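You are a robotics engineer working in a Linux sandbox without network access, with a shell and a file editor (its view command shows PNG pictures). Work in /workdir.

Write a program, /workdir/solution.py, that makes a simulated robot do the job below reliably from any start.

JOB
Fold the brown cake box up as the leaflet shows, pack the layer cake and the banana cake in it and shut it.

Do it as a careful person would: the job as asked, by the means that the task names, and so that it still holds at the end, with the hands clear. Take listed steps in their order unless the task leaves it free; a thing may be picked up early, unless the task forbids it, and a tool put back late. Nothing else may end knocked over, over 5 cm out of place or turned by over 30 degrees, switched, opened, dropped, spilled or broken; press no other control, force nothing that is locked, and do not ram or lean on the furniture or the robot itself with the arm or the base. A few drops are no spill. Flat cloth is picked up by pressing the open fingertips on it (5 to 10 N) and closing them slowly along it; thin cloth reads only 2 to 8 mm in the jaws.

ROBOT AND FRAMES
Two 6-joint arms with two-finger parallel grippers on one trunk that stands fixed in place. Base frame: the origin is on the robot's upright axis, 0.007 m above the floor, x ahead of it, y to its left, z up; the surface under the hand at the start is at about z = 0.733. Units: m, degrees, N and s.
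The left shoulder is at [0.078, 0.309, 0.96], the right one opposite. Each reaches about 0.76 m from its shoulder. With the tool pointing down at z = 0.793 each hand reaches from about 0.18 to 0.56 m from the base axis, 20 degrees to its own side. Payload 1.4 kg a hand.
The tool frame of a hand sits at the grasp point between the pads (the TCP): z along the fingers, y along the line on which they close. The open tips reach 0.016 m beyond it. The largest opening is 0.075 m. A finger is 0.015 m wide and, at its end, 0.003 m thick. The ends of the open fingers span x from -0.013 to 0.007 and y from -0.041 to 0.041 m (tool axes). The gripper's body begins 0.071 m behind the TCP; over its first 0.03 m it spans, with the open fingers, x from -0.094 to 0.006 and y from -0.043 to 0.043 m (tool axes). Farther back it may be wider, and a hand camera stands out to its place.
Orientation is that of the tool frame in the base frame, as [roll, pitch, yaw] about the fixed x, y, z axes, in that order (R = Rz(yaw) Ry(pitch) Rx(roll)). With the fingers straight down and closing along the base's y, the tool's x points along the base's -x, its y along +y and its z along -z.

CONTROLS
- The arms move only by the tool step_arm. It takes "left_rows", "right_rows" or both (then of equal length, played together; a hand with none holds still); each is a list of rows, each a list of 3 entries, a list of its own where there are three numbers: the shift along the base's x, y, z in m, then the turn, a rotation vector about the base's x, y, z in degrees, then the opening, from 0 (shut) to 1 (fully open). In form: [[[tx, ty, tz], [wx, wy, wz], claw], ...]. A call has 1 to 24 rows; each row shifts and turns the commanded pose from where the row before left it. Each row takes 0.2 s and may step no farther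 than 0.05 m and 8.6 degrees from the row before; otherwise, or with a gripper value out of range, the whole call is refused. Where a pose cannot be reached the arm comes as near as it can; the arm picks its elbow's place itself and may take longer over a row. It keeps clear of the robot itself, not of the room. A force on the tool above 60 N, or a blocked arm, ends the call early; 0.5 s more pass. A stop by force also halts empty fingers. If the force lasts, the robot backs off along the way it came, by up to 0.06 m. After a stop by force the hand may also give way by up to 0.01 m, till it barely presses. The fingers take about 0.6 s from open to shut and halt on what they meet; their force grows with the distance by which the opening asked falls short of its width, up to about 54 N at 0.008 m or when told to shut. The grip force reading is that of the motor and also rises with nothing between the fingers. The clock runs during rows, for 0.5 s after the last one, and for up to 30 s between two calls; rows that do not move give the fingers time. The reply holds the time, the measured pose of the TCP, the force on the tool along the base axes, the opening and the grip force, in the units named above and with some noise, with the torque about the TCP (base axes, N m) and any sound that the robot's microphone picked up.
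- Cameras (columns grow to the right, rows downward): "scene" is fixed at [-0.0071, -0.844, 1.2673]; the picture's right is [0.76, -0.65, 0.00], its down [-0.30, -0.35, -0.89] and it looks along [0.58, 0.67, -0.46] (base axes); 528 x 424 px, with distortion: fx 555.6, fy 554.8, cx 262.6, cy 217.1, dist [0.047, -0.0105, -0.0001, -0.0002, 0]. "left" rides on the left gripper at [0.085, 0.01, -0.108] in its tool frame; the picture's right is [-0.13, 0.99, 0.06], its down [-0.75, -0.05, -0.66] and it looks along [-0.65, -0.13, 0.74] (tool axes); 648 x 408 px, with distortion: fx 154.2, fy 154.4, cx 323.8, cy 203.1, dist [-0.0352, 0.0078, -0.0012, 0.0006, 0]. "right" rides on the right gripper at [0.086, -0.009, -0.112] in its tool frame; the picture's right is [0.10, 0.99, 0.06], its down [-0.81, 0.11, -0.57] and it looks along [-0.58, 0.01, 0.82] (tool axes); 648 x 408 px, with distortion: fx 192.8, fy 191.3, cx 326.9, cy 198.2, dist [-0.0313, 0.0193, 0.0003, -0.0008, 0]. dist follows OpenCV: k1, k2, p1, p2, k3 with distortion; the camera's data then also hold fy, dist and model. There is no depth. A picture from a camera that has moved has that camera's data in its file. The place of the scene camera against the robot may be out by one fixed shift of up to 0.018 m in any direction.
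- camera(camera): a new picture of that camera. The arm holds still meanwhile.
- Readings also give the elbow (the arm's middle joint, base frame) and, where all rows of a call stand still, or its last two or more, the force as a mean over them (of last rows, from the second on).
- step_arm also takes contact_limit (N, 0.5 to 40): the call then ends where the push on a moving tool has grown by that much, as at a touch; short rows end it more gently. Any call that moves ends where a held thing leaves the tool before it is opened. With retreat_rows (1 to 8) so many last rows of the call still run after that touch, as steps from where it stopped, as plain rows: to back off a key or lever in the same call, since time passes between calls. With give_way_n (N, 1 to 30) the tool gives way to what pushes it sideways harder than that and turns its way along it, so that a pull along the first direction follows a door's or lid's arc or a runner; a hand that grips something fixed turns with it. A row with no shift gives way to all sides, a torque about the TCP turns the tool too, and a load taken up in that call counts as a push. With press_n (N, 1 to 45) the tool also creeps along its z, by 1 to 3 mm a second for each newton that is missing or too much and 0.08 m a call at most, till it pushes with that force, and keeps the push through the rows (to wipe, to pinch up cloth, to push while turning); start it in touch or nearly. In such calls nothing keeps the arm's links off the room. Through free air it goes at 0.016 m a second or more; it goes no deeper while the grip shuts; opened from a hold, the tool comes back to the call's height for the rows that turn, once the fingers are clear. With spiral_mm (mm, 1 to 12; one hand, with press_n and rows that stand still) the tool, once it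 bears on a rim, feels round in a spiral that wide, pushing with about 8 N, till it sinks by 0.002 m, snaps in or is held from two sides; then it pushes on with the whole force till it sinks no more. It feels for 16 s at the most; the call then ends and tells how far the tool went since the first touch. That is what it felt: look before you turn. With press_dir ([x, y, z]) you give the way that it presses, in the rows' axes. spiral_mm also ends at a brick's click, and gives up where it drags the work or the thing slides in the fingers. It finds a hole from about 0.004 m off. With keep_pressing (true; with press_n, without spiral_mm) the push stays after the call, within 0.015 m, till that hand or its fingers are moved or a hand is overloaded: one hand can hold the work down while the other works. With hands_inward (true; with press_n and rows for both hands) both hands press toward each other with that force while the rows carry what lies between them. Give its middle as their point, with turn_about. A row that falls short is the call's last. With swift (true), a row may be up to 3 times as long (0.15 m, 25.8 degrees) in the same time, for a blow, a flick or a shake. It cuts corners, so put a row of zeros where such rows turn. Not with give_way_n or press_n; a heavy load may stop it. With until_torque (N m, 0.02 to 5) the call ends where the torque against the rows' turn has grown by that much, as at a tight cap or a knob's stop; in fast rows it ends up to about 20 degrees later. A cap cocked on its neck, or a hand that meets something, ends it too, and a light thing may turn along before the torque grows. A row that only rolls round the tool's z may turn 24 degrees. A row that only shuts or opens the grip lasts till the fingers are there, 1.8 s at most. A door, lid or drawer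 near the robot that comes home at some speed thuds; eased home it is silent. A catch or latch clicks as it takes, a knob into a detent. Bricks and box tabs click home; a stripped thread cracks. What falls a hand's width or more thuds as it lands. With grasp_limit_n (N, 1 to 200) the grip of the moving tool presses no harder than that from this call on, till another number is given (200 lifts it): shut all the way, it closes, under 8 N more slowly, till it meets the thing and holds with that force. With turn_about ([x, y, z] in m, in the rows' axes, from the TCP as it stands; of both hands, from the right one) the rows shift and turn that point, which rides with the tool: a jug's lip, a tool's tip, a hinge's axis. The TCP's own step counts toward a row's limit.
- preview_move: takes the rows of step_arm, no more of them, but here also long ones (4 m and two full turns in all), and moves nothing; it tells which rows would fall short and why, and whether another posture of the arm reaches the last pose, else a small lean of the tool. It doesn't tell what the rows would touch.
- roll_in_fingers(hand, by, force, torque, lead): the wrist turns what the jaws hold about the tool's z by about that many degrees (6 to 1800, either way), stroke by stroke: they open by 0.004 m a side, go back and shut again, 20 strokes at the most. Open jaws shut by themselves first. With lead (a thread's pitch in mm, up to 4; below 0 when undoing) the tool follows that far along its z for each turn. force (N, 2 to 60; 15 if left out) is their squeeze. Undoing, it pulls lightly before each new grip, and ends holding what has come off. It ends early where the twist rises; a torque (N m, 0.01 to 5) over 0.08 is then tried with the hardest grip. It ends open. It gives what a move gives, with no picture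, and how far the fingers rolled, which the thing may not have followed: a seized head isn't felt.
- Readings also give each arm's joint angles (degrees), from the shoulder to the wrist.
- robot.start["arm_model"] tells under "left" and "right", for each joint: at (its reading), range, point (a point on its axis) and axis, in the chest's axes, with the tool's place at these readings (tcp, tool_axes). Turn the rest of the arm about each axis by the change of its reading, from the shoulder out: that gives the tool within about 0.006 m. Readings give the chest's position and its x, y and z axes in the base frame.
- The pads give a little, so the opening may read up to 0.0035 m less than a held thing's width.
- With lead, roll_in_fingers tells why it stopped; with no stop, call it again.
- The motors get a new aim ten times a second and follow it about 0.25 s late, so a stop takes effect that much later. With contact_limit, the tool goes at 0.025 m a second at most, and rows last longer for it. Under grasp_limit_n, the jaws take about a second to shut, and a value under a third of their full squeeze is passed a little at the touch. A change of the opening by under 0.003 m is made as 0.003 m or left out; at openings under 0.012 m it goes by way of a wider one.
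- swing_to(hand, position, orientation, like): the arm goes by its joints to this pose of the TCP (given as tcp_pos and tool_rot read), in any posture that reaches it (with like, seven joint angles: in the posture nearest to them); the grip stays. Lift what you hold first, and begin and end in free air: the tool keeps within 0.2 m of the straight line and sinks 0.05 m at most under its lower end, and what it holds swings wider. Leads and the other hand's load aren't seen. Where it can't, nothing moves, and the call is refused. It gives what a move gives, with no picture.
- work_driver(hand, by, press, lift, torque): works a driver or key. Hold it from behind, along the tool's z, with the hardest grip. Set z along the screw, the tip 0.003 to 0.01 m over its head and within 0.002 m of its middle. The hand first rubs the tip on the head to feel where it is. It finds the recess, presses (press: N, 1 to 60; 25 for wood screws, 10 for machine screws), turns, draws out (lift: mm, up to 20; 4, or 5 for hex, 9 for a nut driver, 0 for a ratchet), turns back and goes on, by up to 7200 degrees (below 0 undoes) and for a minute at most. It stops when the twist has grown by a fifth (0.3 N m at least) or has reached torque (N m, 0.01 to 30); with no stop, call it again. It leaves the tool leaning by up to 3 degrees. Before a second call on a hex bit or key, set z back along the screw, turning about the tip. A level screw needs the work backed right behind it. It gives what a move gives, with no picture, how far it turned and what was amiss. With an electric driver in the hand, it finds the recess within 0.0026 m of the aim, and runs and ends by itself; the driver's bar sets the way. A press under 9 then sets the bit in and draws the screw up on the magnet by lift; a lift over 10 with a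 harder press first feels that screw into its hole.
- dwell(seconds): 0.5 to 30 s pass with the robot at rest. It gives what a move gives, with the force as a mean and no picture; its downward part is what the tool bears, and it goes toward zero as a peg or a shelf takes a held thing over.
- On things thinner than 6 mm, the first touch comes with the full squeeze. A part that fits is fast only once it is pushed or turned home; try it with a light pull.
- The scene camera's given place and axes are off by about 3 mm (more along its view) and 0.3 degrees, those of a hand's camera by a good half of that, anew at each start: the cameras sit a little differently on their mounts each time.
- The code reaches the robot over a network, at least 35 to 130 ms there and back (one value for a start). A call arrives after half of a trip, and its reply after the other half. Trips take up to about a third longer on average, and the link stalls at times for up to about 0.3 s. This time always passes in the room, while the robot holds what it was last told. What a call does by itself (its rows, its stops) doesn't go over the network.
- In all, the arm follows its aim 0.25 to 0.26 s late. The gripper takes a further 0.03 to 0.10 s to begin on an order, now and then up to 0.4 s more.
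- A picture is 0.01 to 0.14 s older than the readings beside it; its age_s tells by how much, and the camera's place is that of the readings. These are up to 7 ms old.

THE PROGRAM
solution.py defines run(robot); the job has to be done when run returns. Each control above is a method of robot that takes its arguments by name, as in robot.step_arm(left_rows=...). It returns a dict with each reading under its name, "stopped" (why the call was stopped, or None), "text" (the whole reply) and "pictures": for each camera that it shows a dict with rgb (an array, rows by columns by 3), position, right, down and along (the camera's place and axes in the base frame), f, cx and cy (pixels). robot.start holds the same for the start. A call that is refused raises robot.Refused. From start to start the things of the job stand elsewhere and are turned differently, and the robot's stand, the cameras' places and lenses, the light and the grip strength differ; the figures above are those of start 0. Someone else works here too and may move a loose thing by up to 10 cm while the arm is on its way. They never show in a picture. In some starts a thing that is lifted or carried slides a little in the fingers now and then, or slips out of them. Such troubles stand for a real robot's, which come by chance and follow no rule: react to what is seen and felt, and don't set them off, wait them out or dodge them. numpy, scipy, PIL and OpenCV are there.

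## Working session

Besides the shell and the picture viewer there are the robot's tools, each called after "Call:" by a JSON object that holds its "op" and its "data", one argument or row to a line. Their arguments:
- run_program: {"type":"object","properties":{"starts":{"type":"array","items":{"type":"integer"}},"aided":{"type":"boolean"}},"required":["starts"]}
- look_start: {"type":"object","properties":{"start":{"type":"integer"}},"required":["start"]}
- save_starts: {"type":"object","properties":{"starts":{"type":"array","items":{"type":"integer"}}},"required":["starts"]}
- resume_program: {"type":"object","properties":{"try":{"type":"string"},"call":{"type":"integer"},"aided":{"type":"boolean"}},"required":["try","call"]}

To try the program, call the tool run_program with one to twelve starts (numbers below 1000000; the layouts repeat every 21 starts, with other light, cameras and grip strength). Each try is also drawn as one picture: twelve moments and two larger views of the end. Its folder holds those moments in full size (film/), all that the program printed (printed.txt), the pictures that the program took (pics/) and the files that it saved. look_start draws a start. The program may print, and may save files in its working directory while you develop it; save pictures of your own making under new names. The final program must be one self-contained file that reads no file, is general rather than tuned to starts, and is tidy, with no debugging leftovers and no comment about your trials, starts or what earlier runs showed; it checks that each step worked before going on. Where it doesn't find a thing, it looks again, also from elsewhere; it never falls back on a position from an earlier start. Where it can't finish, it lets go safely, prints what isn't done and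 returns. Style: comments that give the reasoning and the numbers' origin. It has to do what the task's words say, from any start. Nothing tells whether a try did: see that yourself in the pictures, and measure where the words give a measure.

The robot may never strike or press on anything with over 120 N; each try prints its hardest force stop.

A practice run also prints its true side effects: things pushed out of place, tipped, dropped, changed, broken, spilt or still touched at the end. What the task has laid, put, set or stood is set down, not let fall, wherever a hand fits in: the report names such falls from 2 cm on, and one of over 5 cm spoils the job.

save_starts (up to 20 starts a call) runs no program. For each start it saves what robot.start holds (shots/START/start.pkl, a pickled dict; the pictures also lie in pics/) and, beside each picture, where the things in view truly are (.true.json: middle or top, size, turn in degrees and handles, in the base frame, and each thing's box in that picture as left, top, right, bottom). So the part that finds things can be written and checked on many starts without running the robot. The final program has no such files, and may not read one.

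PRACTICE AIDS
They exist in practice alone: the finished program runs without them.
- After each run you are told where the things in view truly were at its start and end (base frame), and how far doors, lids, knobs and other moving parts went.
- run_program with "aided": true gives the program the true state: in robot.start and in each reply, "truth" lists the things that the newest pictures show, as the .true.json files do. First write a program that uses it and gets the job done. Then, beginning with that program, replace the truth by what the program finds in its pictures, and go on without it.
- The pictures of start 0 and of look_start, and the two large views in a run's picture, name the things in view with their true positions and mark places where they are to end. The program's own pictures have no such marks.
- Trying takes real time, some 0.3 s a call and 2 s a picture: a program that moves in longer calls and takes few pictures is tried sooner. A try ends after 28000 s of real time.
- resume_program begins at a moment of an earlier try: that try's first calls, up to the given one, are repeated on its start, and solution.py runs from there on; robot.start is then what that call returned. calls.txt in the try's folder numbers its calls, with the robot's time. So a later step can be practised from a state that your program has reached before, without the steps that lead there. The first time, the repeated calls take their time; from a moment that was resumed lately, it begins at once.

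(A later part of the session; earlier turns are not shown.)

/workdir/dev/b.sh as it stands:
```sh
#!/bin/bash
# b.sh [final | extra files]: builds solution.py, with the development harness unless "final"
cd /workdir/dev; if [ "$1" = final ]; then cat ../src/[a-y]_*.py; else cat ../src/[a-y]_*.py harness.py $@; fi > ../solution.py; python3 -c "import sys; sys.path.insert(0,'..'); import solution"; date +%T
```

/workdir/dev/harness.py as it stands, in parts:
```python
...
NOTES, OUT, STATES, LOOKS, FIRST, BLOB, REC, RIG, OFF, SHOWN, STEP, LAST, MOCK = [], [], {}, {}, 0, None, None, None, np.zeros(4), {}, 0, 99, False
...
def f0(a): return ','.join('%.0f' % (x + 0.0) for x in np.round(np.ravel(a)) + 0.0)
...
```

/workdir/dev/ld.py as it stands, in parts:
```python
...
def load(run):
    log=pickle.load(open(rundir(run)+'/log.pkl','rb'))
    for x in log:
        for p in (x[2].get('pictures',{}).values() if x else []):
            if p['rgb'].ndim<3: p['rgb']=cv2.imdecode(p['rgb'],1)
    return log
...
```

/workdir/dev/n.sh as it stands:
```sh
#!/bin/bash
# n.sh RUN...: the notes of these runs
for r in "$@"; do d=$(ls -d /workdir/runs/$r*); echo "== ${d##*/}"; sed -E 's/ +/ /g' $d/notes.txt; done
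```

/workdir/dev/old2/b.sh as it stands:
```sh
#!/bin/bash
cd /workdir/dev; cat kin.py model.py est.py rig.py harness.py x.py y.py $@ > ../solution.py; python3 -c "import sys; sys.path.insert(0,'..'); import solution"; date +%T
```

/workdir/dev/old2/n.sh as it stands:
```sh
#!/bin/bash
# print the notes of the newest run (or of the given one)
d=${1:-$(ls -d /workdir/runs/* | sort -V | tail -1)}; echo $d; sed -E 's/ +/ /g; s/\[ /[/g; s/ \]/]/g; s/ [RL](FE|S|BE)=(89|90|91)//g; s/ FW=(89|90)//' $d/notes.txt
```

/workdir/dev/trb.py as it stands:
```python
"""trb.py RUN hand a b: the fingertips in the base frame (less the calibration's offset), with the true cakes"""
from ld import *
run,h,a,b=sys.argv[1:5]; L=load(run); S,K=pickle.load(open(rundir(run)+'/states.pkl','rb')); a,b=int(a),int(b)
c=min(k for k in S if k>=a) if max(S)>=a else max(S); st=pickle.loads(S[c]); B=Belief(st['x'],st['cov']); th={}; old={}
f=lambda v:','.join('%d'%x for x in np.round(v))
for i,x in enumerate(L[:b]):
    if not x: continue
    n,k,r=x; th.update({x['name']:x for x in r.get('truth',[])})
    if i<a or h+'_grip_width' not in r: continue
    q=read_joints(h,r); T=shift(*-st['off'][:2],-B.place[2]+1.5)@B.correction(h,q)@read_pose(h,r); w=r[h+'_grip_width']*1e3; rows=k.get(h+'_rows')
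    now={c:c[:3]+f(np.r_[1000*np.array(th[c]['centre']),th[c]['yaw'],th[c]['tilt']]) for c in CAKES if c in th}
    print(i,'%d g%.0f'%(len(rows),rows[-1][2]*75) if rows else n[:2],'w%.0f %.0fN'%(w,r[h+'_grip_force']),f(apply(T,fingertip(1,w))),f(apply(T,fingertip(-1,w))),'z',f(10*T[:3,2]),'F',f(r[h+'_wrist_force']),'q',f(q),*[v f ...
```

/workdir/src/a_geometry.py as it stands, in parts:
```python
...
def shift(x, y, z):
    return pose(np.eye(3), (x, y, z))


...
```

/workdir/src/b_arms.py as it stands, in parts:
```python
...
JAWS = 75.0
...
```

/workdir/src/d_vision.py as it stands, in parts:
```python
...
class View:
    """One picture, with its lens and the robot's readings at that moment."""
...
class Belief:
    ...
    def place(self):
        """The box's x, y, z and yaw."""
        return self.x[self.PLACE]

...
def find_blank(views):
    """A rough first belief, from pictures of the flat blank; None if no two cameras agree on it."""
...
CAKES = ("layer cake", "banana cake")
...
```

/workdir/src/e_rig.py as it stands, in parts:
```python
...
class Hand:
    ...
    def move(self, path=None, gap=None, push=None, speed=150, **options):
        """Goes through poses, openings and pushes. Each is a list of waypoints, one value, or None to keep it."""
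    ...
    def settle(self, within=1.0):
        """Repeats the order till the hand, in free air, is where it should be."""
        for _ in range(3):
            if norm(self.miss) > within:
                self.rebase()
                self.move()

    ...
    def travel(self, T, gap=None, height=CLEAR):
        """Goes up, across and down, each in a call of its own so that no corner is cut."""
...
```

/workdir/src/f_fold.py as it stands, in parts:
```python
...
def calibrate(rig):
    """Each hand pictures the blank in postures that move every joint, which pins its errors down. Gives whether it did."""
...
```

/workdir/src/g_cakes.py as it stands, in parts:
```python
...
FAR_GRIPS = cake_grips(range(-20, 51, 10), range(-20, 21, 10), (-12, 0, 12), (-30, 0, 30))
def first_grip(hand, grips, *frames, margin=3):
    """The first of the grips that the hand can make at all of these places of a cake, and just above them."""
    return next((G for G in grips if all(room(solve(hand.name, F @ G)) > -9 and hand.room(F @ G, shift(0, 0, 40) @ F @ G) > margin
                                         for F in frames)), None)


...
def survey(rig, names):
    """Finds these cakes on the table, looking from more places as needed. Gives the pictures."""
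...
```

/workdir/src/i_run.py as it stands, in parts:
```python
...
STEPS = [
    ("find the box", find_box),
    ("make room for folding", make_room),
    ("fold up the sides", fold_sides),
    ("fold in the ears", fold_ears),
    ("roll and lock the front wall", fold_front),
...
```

```bash
cd /workdir/dev; export OMP_NUM_THREADS=1; python3 trb.py 049_start4 left 44 192 | sed -E 's/ z [-0-9,]* / /; s/ q [-0-9,]*//' | awk 'NR<40 || /crack/ || (NR>60 && NR%4==0) || NR>126'
```

```text
44 2 g50 w50 2N 576,122,7 619,102,24 F -2,2,1 lay594,110,763,-116,0 ban424,81,763,56,0  
45 dw w50 2N 576,122,7 619,102,24 F -2,1,1  
46 2 g50 w50 0N 575,123,19 618,103,35 F -10,2,0 lay593,111,763,-115,0  
47 2 g50 w50 0N 577,122,11 620,102,29 F 9,-3,-1 lay596,109,763,-115,0  
48 2 g49 w49 2N 577,121,9 619,101,26 F -2,0,1 lay596,110,763,-115,0  
49 dw w49 2N 577,121,9 619,101,26 F -3,1,0  
50 2 g49 w49 0N 575,122,18 617,102,34 F 0,0,-2 lay594,110,763,-115,0  
51 2 g49 w49 1N 577,121,12 619,102,29 F -1,0,3 lay596,109,763,-115,0  
52 2 g48 w48 0N 581,119,13 622,100,31 F -2,0,1 lay600,107,763,-115,1  crack
53 2 g47 w47 0N 580,120,11 620,101,28 F 0,0,1 lay599,108,763,-115,1  
54 2 g46 w46 0N 580,120,10 620,101,27 F -3,0,0 lay598,108,763,-115,1  
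55 2 g45 w45 0N 580,119,10 619,100,26 F -5,1,2 lay597,109,763,-115,1  
56 2 g44 w43 6N 582,119,10 618,102,26 F 2,0,1 lay597,109,762,-115,2  
57 dw w43 6N 582,119,10 618,102,25 F 3,-1,1  
58 2 g44 w43 3N 574,122,14 611,104,27 F -1,1,-2 lay589,111,763,-115,2  
59 2 g44 w43 5N 577,120,11 614,102,26 F 0,0,2 lay593,110,763,-115,2  
60 2 g43 w44 4N 579,120,9 616,103,24 F 1,0,0 lay594,109,763,-115,2  
61 dw w44 4N 579,120,9 616,103,24 F 0,0,1  
62 2 g43 w43 1N 575,121,14 612,104,28 F 4,-1,-2 lay590,110,763,-115,1  
63 2 g43 w43 2N 578,121,12 615,103,26 F -11,3,3 lay594,109,763,-115,1  
64 2 g42 w42 8N 579,120,13 614,103,27 F 0,0,1 lay594,109,762,-115,2 stopped in row 2 (left hand): the held thing left the tool; the commanded pose is now the measured one 
65 1 g42 w42 8N 579,119,12 615,102,27 F 1,-1,2 lay594,109,763,-115,2  
66 dw w42 8N 579,119,13 615,102,27 F 3,-2,3  
67 2 g42 w42 6N 574,121,15 609,104,28 F 0,-1,-1 lay589,110,763,-115,2  
68 2 g42 w42 7N 576,119,13 612,103,27 F -10,3,3 lay592,110,763,-115,3  
69 2 g50 w50 0N 574,121,12 617,102,29 F -3,1,0 lay592,110,763,-115,1  
70 2 g49 w49 0N 576,120,11 617,101,28 F -1,0,1  
71 2 g48 w48 0N 575,120,7 616,101,23 F 1,0,0  
72 2 g47 w47 0N 576,120,8 616,102,24 F 1,0,0  
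73 2 g46 w46 1N 576,120,6 615,102,22 F 1,0,0  
74 dw w46 1N 576,120,6 615,102,22 F 0,-1,0  
75 2 g46 w46 0N 575,121,21 614,103,36 F 0,0,-1  
76 2 g46 w46 0N 576,120,10 615,102,25 F -3,1,1 lay592,109,763,-115,1  
77 2 g45 w45 1N 577,120,10 616,102,25 F 0,0,0 lay593,109,763,-115,1  
78 dw w45 1N 577,120,10 616,102,25 F 0,0,2  
79 2 g45 w45 0N 575,120,21 614,102,36 F 12,-2,-2  
80 2 g45 w45 0N 577,120,14 616,102,29 F 1,0,0 lay594,109,763,-115,1  
81 2 g44 w44 1N 578,119,11 615,102,26 F -2,1,0  
82 dw w44 1N 578,119,11 615,102,26 F -2,1,1  
107 1 g49 w49 0N 577,121,10 618,101,27 F 2,0,1 lay598,106,762,-115,2  
111 dw w40 2N 581,118,12 615,102,26 F 2,0,0  
115 1 g48 w48 0N 576,121,9 617,102,26 F -1,0,0  
119 1 g39 w38 7N 582,118,13 614,103,27 F 0,1,1  
123 6 g75 w75 0N 395,101,78 457,58,79 F 4,-2,1  
127 1 g75 w75 0N 396,103,47 458,61,47 F 4,-2,0  
131 2 g49 w49 0N 405,97,10 446,69,10 F 0,-1,0  
135 2 g45 w45 0N 407,96,10 444,70,9 F 0,0,1  
139 2 g44 w44 2N 407,96,16 444,71,16 F 0,0,3 ban425,82,763,56,0  
143 2 g43 w44 3N 408,96,16 444,72,16 F 0,0,3 ban425,82,763,56,0  
147 2 g42 w43 7N 407,97,13 442,73,13 F -7,3,2 ban423,83,763,56,0  
151 2 g47 w47 0N 405,97,14 443,71,13 F 0,-1,0  
155 2 g45 w45 1N 406,98,22 443,73,21 F -2,0,-2  
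159 2 g44 w44 2N 405,98,19 441,73,18 F 0,0,-3 ban422,84,763,56,1  
163 dw w43 3N 407,95,13 443,71,13 F 2,-1,4  
167 dw w42 9N 408,95,12 442,71,12 F 3,0,2  
170 1 g62 w62 0N 397,102,12 448,67,12 F 0,0,2  
171 1 g56 w56 0N 399,100,12 446,69,12 F 0,1,1  
172 1 g53 w53 0N 400,100,12 444,70,12 F 0,0,2  
173 1 g50 w50 0N 402,99,12 443,71,12 F -2,0,0  
174 1 g47 w47 0N 404,97,12 443,71,12 F 0,0,1  
175 1 g44 w44 0N 405,96,11 442,72,11 F 2,0,1 ban422,83,763,56,0  
176 1 g41 w42 9N 406,95,11 441,72,11 F 3,-1,3  
177 dw w42 9N 406,96,11 441,72,11 F 0,0,1  
178 1 g61 w61 0N 398,101,10 449,67,10 F 1,-1,0  
179 1 g55 w55 0N 400,100,9 445,69,9 F 0,0,-1  
180 1 g52 w52 0N 401,99,9 444,70,9 F 0,0,0  
181 1 g49 w49 0N 402,98,9 443,71,9 F 0,0,0  
182 1 g46 w46 0N 404,98,9 442,72,9 F -3,2,0  
183 1 g43 w43 0N 405,96,10 440,72,9 F -3,1,0  crack
184 1 g40 w40 0N 406,95,10 440,73,9 F -1,0,1  
185 dw w40 0N 406,95,10 440,73,9 F 0,1,-1  
186 1 g60 w60 0N 398,101,10 448,68,9 F 0,1,0  
187 1 g54 w54 0N 400,99,10 445,69,9 F -1,0,0  
188 1 g51 w51 0N 401,98,10 444,70,9 F 0,2,0  
189 1 g48 w48 0N 403,98,10 443,71,9 F 0,0,0  
190 1 g45 w45 0N 404,97,10 441,71,9 F 0,0,1  
191 1 g42 w42 0N 405,96,10 440,72,9 F 0,0,0  
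```

```bash
cd /workdir/dev; export OMP_NUM_THREADS=1; python3 - <<'E'
import pickle
L=pickle.load(open('/workdir/runs/049_start4/log.pkl','rb'))
for rg in (range(44,57),range(98,120),range(170,193)):
    print(' | '.join('%d g%s t%.1f w%.1f %.1f%s'%(i,','.join('%.0f'%(r[2]*75) for r in L[i][1].get('left_rows',[])),L[i][2]['time_s']-L[i-1][2]['time_s'],L[i][2]['left_grip_width']*1e3,L[i][2]['left_grip_force'],L[i][2].get('heard') or '') for i in rg)); print()
print(L[183][1],L[182][1],L[176][1],L[52][1],L[48][1]); print([l for l in L[183][2]['text'].split('\n') if not l.startswith(('left_','right_','chest'))])
E
```

```text
44 g54,50 t1.2 w50.4 2.3 | 45 g t1.1 w50.4 1.7 | 46 g50,50 t1.2 w49.9 0.0 | 47 g50,50 t1.0 w49.9 0.0 | 48 g53,49 t1.3 w49.3 2.1 | 49 g t1.1 w49.3 1.7 | 50 g49,49 t1.0 w49.0 0.1 | 51 g49,49 t1.1 w49.0 0.7 | 52 g52,48 t2.0 w48.3 0.1crack | 53 g51,47 t1.2 w47.3 0.0 | 54 g50,46 t1.2 w46.4 0.1 | 55 g49,45 t1.2 w45.4 0.0 | 56 g48,44 t1.5 w43.0 5.7

98 g53 t1.3 w52.6 0.1 | 99 g50 t0.9 w49.6 0.1 | 100 g47 t0.8 w46.6 0.1 | 101 g44 t1.4 w43.7 0.3 | 102 g41 t0.8 w40.6 0.0 | 103 g t1.6 w40.6 0.1 | 104 g61 t1.0 w60.7 0.1 | 105 g55 t1.1 w54.8 0.1 | 106 g52 t0.8 w51.7 0.0 | 107 g49 t1.4 w48.8 0.4 | 108 g46 t0.9 w45.7 0.7 | 109 g43 t1.3 w42.8 0.3 | 110 g40 t0.9 w40.0 1.6 | 111 g t1.6 w40.0 1.6 | 112 g60 t1.0 w60.1 0.0 | 113 g54 t1.1 w54.1 0.1 | 114 g51 t0.8 w51.2 0.0 | 115 g48 t1.3 w48.1 0.1 | 116 g45 t1.4 w45.1 0.1 | 117 g42 t0.8 w42.1 0.0 | 118 g39 t1.0 w38.1 6.3 | 119 g39 t0.9 w38.2 7.0

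170 g62 t1.1 w62.2 0.0 | 171 g56 t1.0 w56.3 0.1 | 172 g53 t1.3 w53.2 0.1 | 173 g50 t1.4 w50.3 0.1 | 174 g47 t0.8 w47.3 0.5 | 175 g44 t1.4 w44.2 0.4 | 176 g41 t0.8 w42.0 8.6 | 177 g t1.6 w42.0 9.4 | 178 g61 t1.1 w61.1 0.0 | 179 g55 t1.0 w55.0 0.2 | 180 g52 t0.8 w52.0 0.1 | 181 g49 t1.3 w49.0 0.2 | 182 g46 t0.9 w46.0 0.4 | 183 g43 t1.3 w43.3 0.0crack | 184 g40 t1.4 w40.4 0.0 | 185 g t1.6 w40.4 0.1 | 186 g60 t1.0 w60.4 0.0 | 187 g54 t1.1 w54.4 0.1 | 188 g51 t1.3 w51.4 0.0 | 189 g48 t1.4 w48.4 0.2 | 190 g45 t0.8 w45.4 0.0 | 191 g42 t1.4 w42.4 0.0 | 192 g39 t0.8 w39.4 0.3

{'left_rows': [[[0.0, 0.0, 0.0], [0.0, 0.0, 0.0], 0.5733333333333334]]} {'left_rows': [[[0.0, 0.0, 0.0], [0.0, 0.0, 0.0], 0.6133333333333333]]} {'left_rows': [[[0.0, 0.0, 0.0], [0.0, 0.0, 0.0], 0.5466666666666666]]} {'left_rows': [[[0.0, 0.0, 0.0], [0.0, 0.0, 0.0], 0.6933333333333334], [[0.0, 0.0, 0.0], [0.0, 0.0, 0.0], 0.64]]} {'left_rows': [[[0.0, 0.0, 0.0], [0.0, 0.0, 0.0], 0.7066666666666667], [[0.0, 0.0, 0.0], [0.0, 0.0, 0.0], 0.6533333333333333]]}
['time_s: 227.6', "left joints allow a turn about the tool's z of: [210.0, -30.0]", 'heard: crack']
```

```bash
cd /workdir/dev; export OMP_NUM_THREADS=1; cat > x.py <<'E'
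def quick(rig):
    rig.belief = find_blank([View(name, rig.reply["pictures"][name], rig.reply) for name in ("scene", "right", "left")]); calibrate(rig)
def experiment(rig):
    survey(rig, CAKES); hand = rig.left; rng = np.random.default_rng(0)
    F = lambda: rig.reply['left_grip_force']; W = lambda: '%.1f/%.1f' % (hand.width, F())
    flip = int(rig.belief.place[0] * 100) % 2
    for name, method in zip(CAKES, 'AB' if flip else 'BA'):
        cake = rig.cakes[name]; G = first_grip(hand, FAR_GRIPS, cake.frame); o = []; fs = []; rig.heard = ''
        hand.travel(shift(0, 0, 36) @ cake.frame @ G, JAWS); hand.settle(2); hand.move(cake.frame @ G, speed=60); g = round(cake.size[1]) + 5
        for k in range(45):
            if method == 'A': hand.move(gap=cake.size[1] + 9 + rng.uniform(0, 6), grasp_limit_n=200); hand.move(gap=0, grasp_limit_n=1)
            else: hand.move(gap=g + 9 + rng.uniform(0, 6), grasp_limit_n=200); hand.move(gap=g)
            if method == 'B' and not o and F() < 1.8: g -= 1; continue
            o.append(W()); fs.append(F())
            if rig.heard: break
        print(method, name[:3], REC.th[name]['size'][1], f0(10 * G[:3, 2]), g, len(o), rig.heard, *o[:6], '..', *o[-6:], np.round(np.percentile(fs, [0, 25, 50, 75, 90, 100]), 1))
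        hand.move(gap=65, grasp_limit_n=200)
STEPS[:] = [STEPS[0], ('x', experiment)]
E
./b.sh x.py
```

```text
13:59:12
```

Call:
{"op": "run_program", "data": {
  "starts": [4,5,7,1],
  "aided": true
}}

```text
start 4: the program ran to its end; ended at 251 s after 214 calls; force stops 0; side effects: order layer cake broken; picture: runs/050_start4/film.png
truly, at the start (base frame, m): brown cake box middle [0.497, -0.177, 0.749], turned 174.0 degrees; layer cake middle [0.594, 0.111, 0.763], turned -118.0 degrees; brown cake box inside top [0.497, -0.178, 0.75], turned 174.0 degrees; banana cake middle [0.424, 0.081, 0.763], turned 56.0 degrees; brown cake box right side middle [0.38, -0.165, 0.749], turned to 0.0 degrees (shut 90.0, open 0.0); brown cake box right back ear middle [0.369, -0.272, 0.749], turned to 0.0 degrees (shut 90.0, open 0.0); brown cake box right front ear middle [0.39, -0.058, 0.749], turned to -0.0 degrees (shut 90.0, open 0.0); brown cake box back wall middle [0.487, -0.284, 0.749], turned to -0.0 degrees (shut 90.0, open 0.0); brown cake box right lid wing middle [0.369, -0.38, 0.749], turned to 0.0 degrees (shut 90.0, open 0.0); brown cake box front wall middle [0.508, -0.069, 0.749], turned to -0.0 degrees (shut 90.0, open 0.0); brown cake box wall top middle [0.511, -0.039, 0.749], turned to -0.0 degrees (shut 90.0, open 0.0); brown cake box lid middle [0.477, -0.387, 0.749], turned to 0.0 degrees (shut 90.0, open 0.0); brown cake box inner wall middle [0.514, -0.01, 0.749], turned to -0.0 degrees (shut 90.0, open 0.0); brown cake box left side middle [0.615, -0.188, 0.749], turned to 0.0 degrees (shut 90.0, open 0.0); brown cake box left back ear middle [0.604, -0.295, 0.749], turned to 0.0 degrees (shut 90.0, open 0.0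); brown cake box left front ear middle [0.625, -0.081, 0.749], turned to -0.0 degrees (shut 90.0, open 0.0)
truly, at the end (base frame, m): brown cake box middle [0.497, -0.177, 0.749], turned 174.0 degrees; layer cake middle [0.591, 0.111, 0.763], turned -119.0 degrees; brown cake box inside top [0.497, -0.178, 0.75], turned 174.0 degrees; banana cake middle [0.422, 0.082, 0.763], turned 56.0 degrees; brown cake box right lid wing middle [0.369, -0.38, 0.749], turned to 0.0 degrees (shut 90.0, open 0.0); brown cake box right back ear middle [0.369, -0.272, 0.749], turned to 0.0 degrees (shut 90.0, open 0.0); brown cake box lid middle [0.477, -0.387, 0.749], turned to 0.0 degrees (shut 90.0, open 0.0); brown cake box lid flap middle [0.467, -0.485, 0.749], turned to 0.0 degrees (shut 90.0, open 0.0); brown cake box back wall middle [0.487, -0.284, 0.749], turned to -0.0 degrees (shut 90.0, open 0.0); brown cake box right side middle [0.38, -0.165, 0.749], turned to 0.0 degrees (shut 90.0, open 0.0); brown cake box left lid wing middle [0.583, -0.401, 0.749], turned to 0.0 degrees (shut 90.0, open 0.0); brown cake box left back ear middle [0.604, -0.295, 0.749], turned to 0.0 degrees (shut 90.0, open 0.0); brown cake box right front ear middle [0.39, -0.058, 0.749], turned to -0.0 degrees (shut 90.0, open 0.0); brown cake box left side middle [0.615, -0.188, 0.749], turned to 0.0 degrees (shut 90.0, open 0.0); brown cake box front wall middle [0.508, -0.069, 0.749], turned to -0.0 degrees (shut 90.0, open 0.0); brown cake box inner wall middle [0.514, -0.01, 0.749], turned to -0.0 degrees (shut 90.0, open 0.0)
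truly, parts that move: brown cake box right side turns from 90 (shut) to 0 (open) degrees: 0 at the start, 0 to 0 on the way, 0 at the end; brown cake box right back ear turns from 90 (shut) to 0 (open) degrees: 0 at the start, 0 to 0 on the way, 0 at the end; brown cake box right front ear turns from 90 (shut) to 0 (open) degrees: -0 at the start, -0 to -0 on the way, -0 at the end; brown cake box back wall turns from 90 (shut) to 0 (open) degrees: -0 at the start, -0 to -0 on the way, -0 at the end; brown cake box right lid wing turns from 90 (shut) to 0 (open) degrees: 0 at the start, 0 to 0 on the way, 0 at the end; brown cake box front wall turns from 90 (shut) to 0 (open) degrees: -0 at the start, -0 to -0 on the way, -0 at the end; brown cake box wall top turns from 90 (shut) to 0 (open) degrees: -0 at the start, -0 to -0 on the way, -0 at the end; brown cake box lid turns from 90 (shut) to 0 (open) degrees: 0 at the start, 0 to 0 on the way, 0 at the end
A lay 0.045 0,3,-9 48 27 crack 47.5/7.4 48.4/4.0 49.6/1.4 49.8/0.9 49.9/0.2 49.3/2.4 .. 47.1/3.6 47.5/3.0 47.3/3.4 47.1/4.1 47.5/3.1 44.7/4.3 [ 0.2  1.4  3.   3.8  4.7 12.6]
B ban 0.045 0,0,-10 43 39  43.0/5.9 43.7/3.2 43.3/4.1 42.8/8.2 43.3/4.3 42.8/8.0 .. 43.3/3.9 42.8/6.5 43.3/3.2 42.6/8.4 43.3/3.7 42.8/6.8 [2.9 3.5 4.3 7.4 8.2 8.4]
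The box is folded, packed and shut.

start 5: the program ran to its end; ended at 351 s after 236 calls; force stops 0; side effects: none; picture: runs/050_start5/film.png
truly, at the start (base frame, m): brown cake box middle [0.488, -0.129, 0.746], turned 174.0 degrees; layer cake middle [0.45, 0.303, 0.759], turned 161.0 degrees; brown cake box inside top [0.487, -0.131, 0.747], turned 174.0 degrees; banana cake middle [0.654, 0.12, 0.759], turned 58.0 degrees; brown cake box right side middle [0.37, -0.117, 0.746], turned to 0.0 degrees (shut 90.0, open 0.0); brown cake box right back ear middle [0.36, -0.225, 0.746], turned to 0.0 degrees (shut 90.0, open 0.0); brown cake box right front ear middle [0.381, -0.01, 0.746], turned to -0.0 degrees (shut 90.0, open 0.0); brown cake box right lid wing middle [0.36, -0.332, 0.746], turned to 0.0 degrees (shut 90.0, open 0.0); brown cake box back wall middle [0.477, -0.237, 0.746], turned to -0.0 degrees (shut 90.0, open 0.0); brown cake box front wall middle [0.498, -0.021, 0.746], turned to -0.0 degrees (shut 90.0, open 0.0); brown cake box lid middle [0.467, -0.339, 0.746], turned to 0.0 degrees (shut 90.0, open 0.0); brown cake box wall top middle [0.501, 0.008, 0.746], turned to -0.0 degrees (shut 90.0, open 0.0); brown cake box inner wall middle [0.504, 0.038, 0.746], turned to -0.0 degrees (shut 90.0, open 0.0); brown cake box left side middle [0.605, -0.141, 0.746], turned to 0.0 degrees (shut 90.0, open 0.0); brown cake box left back ear middle [0.594, -0.248, 0.746], turned to 0.0 degrees (shut 90.0, open 0.0); brown cake box lid flap middle [0.457, -0.437, 0.746], turned to 0.0 degrees (shut 90.0, open 0.0)
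truly, at the end (base frame, m): brown cake box middle [0.488, -0.129, 0.746], turned 174.0 degrees; layer cake middle [0.453, 0.303, 0.759], turned 160.0 degrees; brown cake box inside top [0.487, -0.131, 0.747], turned 174.0 degrees; banana cake middle [0.655, 0.123, 0.759], turned 52.0 degrees; brown cake box right lid wing middle [0.36, -0.332, 0.746], turned to 0.0 degrees (shut 90.0, open 0.0); brown cake box lid flap middle [0.457, -0.437, 0.746], turned to 0.0 degrees (shut 90.0, open 0.0); brown cake box lid middle [0.467, -0.339, 0.746], turned to 0.0 degrees (shut 90.0, open 0.0); brown cake box right back ear middle [0.36, -0.225, 0.746], turned to 0.0 degrees (shut 90.0, open 0.0); brown cake box back wall middle [0.477, -0.237, 0.746], turned to -0.0 degrees (shut 90.0, open 0.0); brown cake box left lid wing middle [0.573, -0.353, 0.746], turned to 0.0 degrees (shut 90.0, open 0.0); brown cake box right side middle [0.37, -0.117, 0.746], turned to 0.0 degrees (shut 90.0, open 0.0); brown cake box left back ear middle [0.594, -0.248, 0.746], turned to 0.0 degrees (shut 90.0, open 0.0); brown cake box inner wall middle [0.504, 0.038, 0.746], turned to -0.0 degrees (shut 90.0, open 0.0); brown cake box right front ear middle [0.381, -0.01, 0.746], turned to -0.0 degrees (shut 90.0, open 0.0); brown cake box wall top middle [0.501, 0.008, 0.746], turned to -0.0 degrees (shut 90.0, open 0.0); brown cake box front wall middle [0.498, -0.021, 0.746], turned to -0.0 degrees (shut 90.0, open 0.0)
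truly, parts that move: brown cake box right side turns from 90 (shut) to 0 (open) degrees: 0 at the start, 0 to 0 on the way, 0 at the end; brown cake box right back ear turns from 90 (shut) to 0 (open) degrees: 0 at the start, 0 to 0 on the way, 0 at the end; brown cake box right front ear turns from 90 (shut) to 0 (open) degrees: -0 at the start, -0 to -0 on the way, -0 at the end; brown cake box right lid wing turns from 90 (shut) to 0 (open) degrees: 0 at the start, 0 to 0 on the way, 0 at the end; brown cake box back wall turns from 90 (shut) to 0 (open) degrees: -0 at the start, -0 to -0 on the way, -0 at the end; brown cake box front wall turns from 90 (shut) to 0 (open) degrees: -0 at the start, -0 to -0 on the way, -0 at the end; brown cake box lid turns from 90 (shut) to 0 (open) degrees: 0 at the start, 0 to 0 on the way, 0 at the end; brown cake box wall top turns from 90 (shut) to 0 (open) degrees: -0 at the start, -0 to -0 on the way, -0 at the end
A lay 0.044 0,0,-10 48 45  43.9/5.3 43.9/5.2 43.9/4.7 44.0/1.7 43.3/19.2 43.7/5.7 .. 43.7/5.3 43.9/1.0 43.7/5.6 43.9/1.8 43.7/5.1 43.7/5.4 [ 0.6  1.8  5.   5.3  5.8 20.3]
B ban 0.044 1,-4,-9 49 45  50.7/10.4 50.7/9.9 50.7/10.4 50.7/10.5 50.7/10.3 50.7/10.7 .. 49.1/2.9 49.3/1.3 49.5/0.6 49.5/0.1 49.5/0.1 49.5/0.2 [ 0.   0.1  1.3 10.3 10.6 44. ]
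The box is folded, packed and shut.

start 7: the program ran to its end; ended at 300 s after 235 calls; force stops 0; side effects: none; picture: runs/050_start7/film.png
truly, at the start (base frame, m): brown cake box middle [0.389, -0.125, 0.747], turned 179.0 degrees; layer cake middle [0.504, 0.298, 0.761], turned 3.0 degrees; brown cake box inside top [0.389, -0.127, 0.749], turned 179.0 degrees; banana cake middle [0.524, 0.162, 0.761], turned 166.0 degrees; brown cake box right side middle [0.271, -0.123, 0.747], turned to -0.0 degrees (shut 90.0, open 0.0); brown cake box right front ear middle [0.274, -0.015, 0.747], turned to -0.0 degrees (shut 90.0, open 0.0); brown cake box right back ear middle [0.269, -0.23, 0.747], turned to 0.0 degrees (shut 90.0, open 0.0); brown cake box front wall middle [0.392, -0.017, 0.747], turned to -0.0 degrees (shut 90.0, open 0.0); brown cake box wall top middle [0.392, 0.013, 0.747], turned to -0.0 degrees (shut 90.0, open 0.0); brown cake box inner wall middle [0.393, 0.042, 0.747], turned to -0.0 degrees (shut 90.0, open 0.0); brown cake box back wall middle [0.387, -0.234, 0.747], turned to -0.0 degrees (shut 90.0, open 0.0); brown cake box right lid wing middle [0.277, -0.337, 0.747], turned to 0.0 degrees (shut 90.0, open 0.0); brown cake box left side middle [0.507, -0.128, 0.747], turned to 0.0 degrees (shut 90.0, open 0.0); brown cake box left front ear middle [0.51, -0.021, 0.747], turned to -0.0 degrees (shut 90.0, open 0.0); brown cake box lid middle [0.384, -0.337, 0.747], turned to 0.0 degrees (shut 90.0, open 0.0); brown cake box left back ear middle [0.505, -0.236, 0.747], turned to 0.0 degrees (shut 90.0, open 0.0)
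truly, at the end (base frame, m): brown cake box middle [0.389, -0.125, 0.747], turned 179.0 degrees; layer cake middle [0.504, 0.301, 0.761], turned 4.0 degrees; brown cake box inside top [0.389, -0.127, 0.749], turned 179.0 degrees; banana cake middle [0.525, 0.164, 0.761], turned 166.0 degrees; brown cake box lid flap middle [0.382, -0.435, 0.747], turned to 0.0 degrees (shut 90.0, open 0.0); brown cake box right lid wing middle [0.277, -0.337, 0.747], turned to 0.0 degrees (shut 90.0, open 0.0); brown cake box lid middle [0.384, -0.337, 0.747], turned to 0.0 degrees (shut 90.0, open 0.0); brown cake box left lid wing middle [0.491, -0.343, 0.747], turned to 0.0 degrees (shut 90.0, open 0.0); brown cake box back wall middle [0.387, -0.234, 0.747], turned to -0.0 degrees (shut 90.0, open 0.0); brown cake box right back ear middle [0.269, -0.23, 0.747], turned to 0.0 degrees (shut 90.0, open 0.0); brown cake box left back ear middle [0.505, -0.236, 0.747], turned to 0.0 degrees (shut 90.0, open 0.0); brown cake box inner wall middle [0.393, 0.042, 0.747], turned to -0.0 degrees (shut 90.0, open 0.0); brown cake box right side middle [0.271, -0.123, 0.747], turned to -0.0 degrees (shut 90.0, open 0.0); brown cake box wall top middle [0.392, 0.013, 0.747], turned to -0.0 degrees (shut 90.0, open 0.0); brown cake box left side middle [0.507, -0.128, 0.747], turned to 0.0 degrees (shut 90.0, open 0.0); brown cake box right front ear middle [0.274, -0.015, 0.747], turned to -0.0 degrees (shut 90.0, open 0.0)
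truly, parts that move: brown cake box right side turns from 90 (shut) to 0 (open) degrees: -0 at the start, -0 to -0 on the way, -0 at the end; brown cake box right front ear turns from 90 (shut) to 0 (open) degrees: -0 at the start, -0 to -0 on the way, -0 at the end; brown cake box right back ear turns from 90 (shut) to 0 (open) degrees: 0 at the start, 0 to 0 on the way, 0 at the end; brown cake box front wall turns from 90 (shut) to 0 (open) degrees: -0 at the start, -0 to -0 on the way, -0 at the end; brown cake box wall top turns from 90 (shut) to 0 (open) degrees: -0 at the start, -0 to -0 on the way, -0 at the end; brown cake box inner wall turns from 90 (shut) to 0 (open) degrees: -0 at the start, -0 to -0 on the way, -0 at the end; brown cake box back wall turns from 90 (shut) to 0 (open) degrees: -0 at the start, -0 to -0 on the way, -0 at the end; brown cake box right lid wing turns from 90 (shut) to 0 (open) degrees: 0 at the start, 0 to 0 on the way, 0 at the end
B lay 0.047 0,0,-10 46 41  46.5/2.3 46.2/3.8 45.5/8.9 46.2/3.4 45.5/9.4 46.2/3.4 .. 46.2/3.4 45.5/8.8 46.2/3.8 45.5/8.9 46.2/3.5 45.5/8.7 [ 2.3  3.5  4.2  9.1  9.5 10.1]
A ban 0.047 -2,0,-10 51 45  46.2/4.8 46.2/4.9 45.8/5.8 46.5/2.5 45.1/16.7 45.8/4.9 .. 46.2/4.5 45.8/5.6 46.5/3.1 46.2/3.9 46.2/4.6 45.1/17.5 [ 1.9  3.6  4.8  5.5 16.7 17.5]
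The box is folded, packed and shut.

start 1: the program ran to its end; ended at 308 s after 239 calls; force stops 0; side effects: none; picture: runs/050_start1/film.png
truly, at the start (base frame, m): brown cake box middle [0.454, -0.124, 0.749], turned -154.0 degrees; layer cake middle [0.576, 0.234, 0.764], turned 128.0 degrees; brown cake box inside top [0.455, -0.125, 0.751], turned -154.0 degrees; banana cake middle [0.528, 0.094, 0.764], turned 178.0 degrees; brown cake box right front ear middle [0.301, -0.08, 0.749], turned to -0.0 degrees (shut 90.0, open 0.0); brown cake box right side middle [0.348, -0.176, 0.749], turned to 0.0 degrees (shut 90.0, open 0.0); brown cake box front wall middle [0.407, -0.027, 0.749], turned to -0.0 degrees (shut 90.0, open 0.0); brown cake box wall top middle [0.393, 0.0, 0.749], turned to -0.0 degrees (shut 90.0, open 0.0); brown cake box inner wall middle [0.38, 0.026, 0.749], turned to -0.0 degrees (shut 90.0, open 0.0); brown cake box right back ear middle [0.396, -0.272, 0.749], turned to 0.0 degrees (shut 90.0, open 0.0); brown cake box back wall middle [0.502, -0.221, 0.749], turned to -0.0 degrees (shut 90.0, open 0.0); brown cake box left front ear middle [0.513, 0.025, 0.749], turned to -0.0 degrees (shut 90.0, open 0.0); brown cake box left side middle [0.56, -0.072, 0.749], turned to 0.0 degrees (shut 90.0, open 0.0); brown cake box right lid wing middle [0.453, -0.364, 0.749], turned to 0.0 degrees (shut 90.0, open 0.0); brown cake box left back ear middle [0.608, -0.168, 0.749], turned to 0.0 degrees (shut 90.0, open 0.0); brown cake box lid middle [0.548, -0.313, 0.749], turned to 0.0 degrees (shut 90.0, open 0.0)
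truly, at the end (base frame, m): brown cake box middle [0.454, -0.124, 0.749], turned -154.0 degrees; layer cake middle [0.577, 0.234, 0.764], turned 128.0 degrees; brown cake box inside top [0.455, -0.125, 0.751], turned -154.0 degrees; banana cake middle [0.529, 0.096, 0.764], turned 178.0 degrees; brown cake box right lid wing middle [0.453, -0.364, 0.749], turned to 0.0 degrees (shut 90.0, open 0.0); brown cake box right back ear middle [0.396, -0.272, 0.749], turned to 0.0 degrees (shut 90.0, open 0.0); brown cake box right side middle [0.348, -0.176, 0.749], turned to 0.0 degrees (shut 90.0, open 0.0); brown cake box lid middle [0.548, -0.313, 0.749], turned to 0.0 degrees (shut 90.0, open 0.0); brown cake box lid flap middle [0.591, -0.402, 0.749], turned to 0.0 degrees (shut 90.0, open 0.0); brown cake box back wall middle [0.502, -0.221, 0.749], turned to -0.0 degrees (shut 90.0, open 0.0); brown cake box inner wall middle [0.38, 0.026, 0.749], turned to -0.0 degrees (shut 90.0, open 0.0); brown cake box wall top middle [0.393, 0.0, 0.749], turned to -0.0 degrees (shut 90.0, open 0.0); brown cake box right front ear middle [0.301, -0.08, 0.749], turned to -0.0 degrees (shut 90.0, open 0.0); brown cake box left lid wing middle [0.646, -0.269, 0.749], turned to 0.0 degrees (shut 90.0, open 0.0); brown cake box left front ear middle [0.513, 0.025, 0.749], turned to -0.0 degrees (shut 90.0, open 0.0); brown cake box front wall middle [0.407, -0.027, 0.749], turned to -0.0 degrees (shut 90.0, open 0.0)
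truly, parts that move: brown cake box right front ear turns from 90 (shut) to 0 (open) degrees: -0 at the start, -0 to -0 on the way, -0 at the end; brown cake box right side turns from 90 (shut) to 0 (open) degrees: 0 at the start, 0 to 0 on the way, 0 at the end; brown cake box front wall turns from 90 (shut) to 0 (open) degrees: -0 at the start, -0 to -0 on the way, -0 at the end; brown cake box wall top turns from 90 (shut) to 0 (open) degrees: -0 at the start, -0 to -0 on the way, -0 at the end; brown cake box inner wall turns from 90 (shut) to 0 (open) degrees: -0 at the start, -0 to -0 on the way, -0 at the end; brown cake box right back ear turns from 90 (shut) to 0 (open) degrees: 0 at the start, 0 to 0 on the way, 0 at the end; brown cake box back wall turns from 90 (shut) to 0 (open) degrees: -0 at the start, -0 to -0 on the way, -0 at the end; brown cake box left front ear turns from 90 (shut) to 0 (open) degrees: -0 at the start, -0 to -0 on the way, -0 at the end
A lay 0.048 -3,0,-9 51 45  47.6/3.3 47.6/5.5 47.2/6.2 47.2/6.2 47.6/2.3 48.0/1.0 .. 48.0/1.1 47.6/3.5 46.4/2.8 47.6/2.5 47.2/5.8 47.6/3.0 [ 1.   2.1  4.1  6.  18.2 19.4]
B ban 0.048 -3,0,-9 47 41  47.6/2.9 47.6/4.2 46.8/11.5 47.6/3.8 46.8/11.3 47.6/3.9 .. 47.6/3.8 46.8/11.1 47.6/4.1 46.8/11.0 47.6/4.6 46.8/11.0 [ 2.9  4.1  4.6 11.  11.4 11.6]
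The box is folded, packed and shut.
```

```bash
cd /workdir/dev; export OMP_NUM_THREADS=1; ./n.sh 047_start1 | cut -c1-900 | sed -n 4p; cat ov.py ov2.py t_track.py
```

```text
[250] <91 100,99 0,1,0> stroke: ns=16 <104 99,98 1,3,0 ns~13> stroke: ns=27 <118 97,89 10,10,0 ns~8 nbe~-3> stroke: ns=12 <132 100,98 0,0,-1> stroke: ns=20 <145 97,94 5,7,-1 ns~4 nfe~5> stroke: ns=31 <159 86,95 11,12,-1 ns~8 nfe~7> stroke: ns=13 box455,-131,749,24 <173 98,99 0,3,0> stroke: ns=20 <187 94,95 5,6,0 ns~4 nfe~5> stroke: ns=26 <201 96,94 11,11,0 ns~3> stroke: ns=13 <214 99,98 0,1,0> stroke: ns=20 <228 94,94 8,9,0 ns~3 nfe~9> stroke: ns=11 box448,-136,749,24 <240 99,99 0,2,0> stroke: ns=19 FAILED the near side does not stay up 
"""ov.py RUN:CALL[s] ...: refits a look and draws it"""
from ld import *
ims=[]; cache={}
for a in sys.argv[1:]:
    run,c=a.split(':'); both=c.endswith('s'); c=int(c.rstrip('s'))
    if run not in cache: cache[run]=load(run),pickle.load(open(rundir(run)+'/states.pkl','rb'))[1]
    L,K=cache[run]; vs=[]
    for i in (c-1,c):
        n=list(L[i][2]['pictures'])[0]; vs.append(View(n,L[i][2]['pictures'][n],reading(L,i)))
    b,sh=Belief(*K[c]).jostled(10).fitted(vs); print(c,np.round(sh,2)*100,b.place,*[round(a) for k,a in b.folds.items()])
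    ims+=[overlay(b,v,str(c)) for v in vs[:1+both]]
sheet(ims)
"""ov2.py RUN:CALL[:x0,y0,x1,y1] ...: hits and misses of a look"""
from ld import *
ims=[]; cache={}
for a in sys.argv[1:]:
    run,c,*crop=a.split(':'); k=c.endswith('s'); c=int(c.rstrip('s'))
    if run not in cache: cache[run]=load(run),pickle.load(open(rundir(run)+'/states.pkl','rb'))[1]
    L,K=cache[run]; vs=[]
    for i in (c-1,c):
        n=list(L[i][2]['pictures'])[0]; vs.append(View(n,L[i][2]['pictures'][n],reading(L,i)))
    b,sh=Belief(*K[c]).jostled(10).fitted(vs); v=vs[k]; print(c,np.round(sh,2)*100,b.place,*[round(a) for k,a in b.folds.items()])
    loc={}
    def tr(fr,ev,arg):
        if fr.f_code.co_name=='edges' and ev=='return': loc.update(fr.f_locals)
    sys.setprofile(tr); b.edges(v,b.camera_slopes(v),b.x,3); sys.setprofile(None)
    px=loc['px']; x0,y0=np.maximum(px.min(0)-12,0).astype(int); x1,y1=(px.max(0)+12).astype(int)
    im=v.lens['rgb'][y0:y1,x0:x1,::-1]; s=min(680/im.shape[1],480/im.shape[0]); im=cv2.resize(im,None,fx=s,fy=s,interpolation=cv2.INTER_CUBIC)
    for p,m,f in zip(px,loc['miss'],loc['found']): cv2.circle(im,tuple(np.int32(16*((p-(x0,y0)+.5)*s-.5))),16,(0,0,255) if not f else (0,255,0) if abs(m)<1.5 else (255,255,0) if m<0 else (255,0,255),-1,cv2.LINE_AA,4)
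    ims.append(im if k else im[::-1,::-1])
sheet(ims)
"""t_track.py every move RUN...: tracks recorded looks from displaced priors"""
from ld import *
from multiprocessing import Pool
cv2.setNumThreads(1)
every,move=int(sys.argv[1]),float(sys.argv[2]); SH=[]; f0=Belief.fitted
def f1(*a,**k): r=f0(*a,**k); SH.append(r[1]); return r
Belief.fitted=f1
def one(run):
    L=load(run); K=pickle.load(open(rundir(run)+'/states.pkl','rb'))[1]; rng=np.random.default_rng(1); out=[]
    for c in [c for c in K if 'scene' in L[c][2].get('pictures',{}) and L[c-1][0]=='camera'][::-every][::-1]:
        def go(d):
            vs=[View(n,p,reading(L,i)) for i in (c-1,c) for n,p in L[i][2]['pictures'].items()]
            rig=Rig.__new__(Rig); rig.belief=Belief(*K[c]); rig.belief.place[:]+=d; SH.clear(); ok=rig.track(vs); return ok,rig.belief.place,'/'.join('%d'%(100*s) for s in SH[-1])
        ok,p,s=go(0)
        if move:
            a=rng.uniform(0,360); r=rng.uniform(.3,1)*move; ok,p2,s=go(np.array([r*cosd(a),r*sind(a),0,rng.uniform(-1,1)*move/5])); e=abs(p2-p).max()
            out.append('.' if ok and e<5 else '[%d %s%s e%d]'%(c,'WRONG ' if ok else '',s,e))
        else: out.append(s.split('/')[0]+('' if ok else 'FAIL@%d'%c))
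    return run+' '+' '.join(out)
with Pool(2) as P: print(*P.map(one,sys.argv[3:]),sep='\n')
```

```bash
cd /workdir/dev; export OMP_NUM_THREADS=1; python3 ov.py 047_start1:118s
```

```text
118 [97. 89.] [ 459.  -113.5  749.2   26.3] 0 0 0 0 0 0 8 -2 -3 0 0 0 0 0
```

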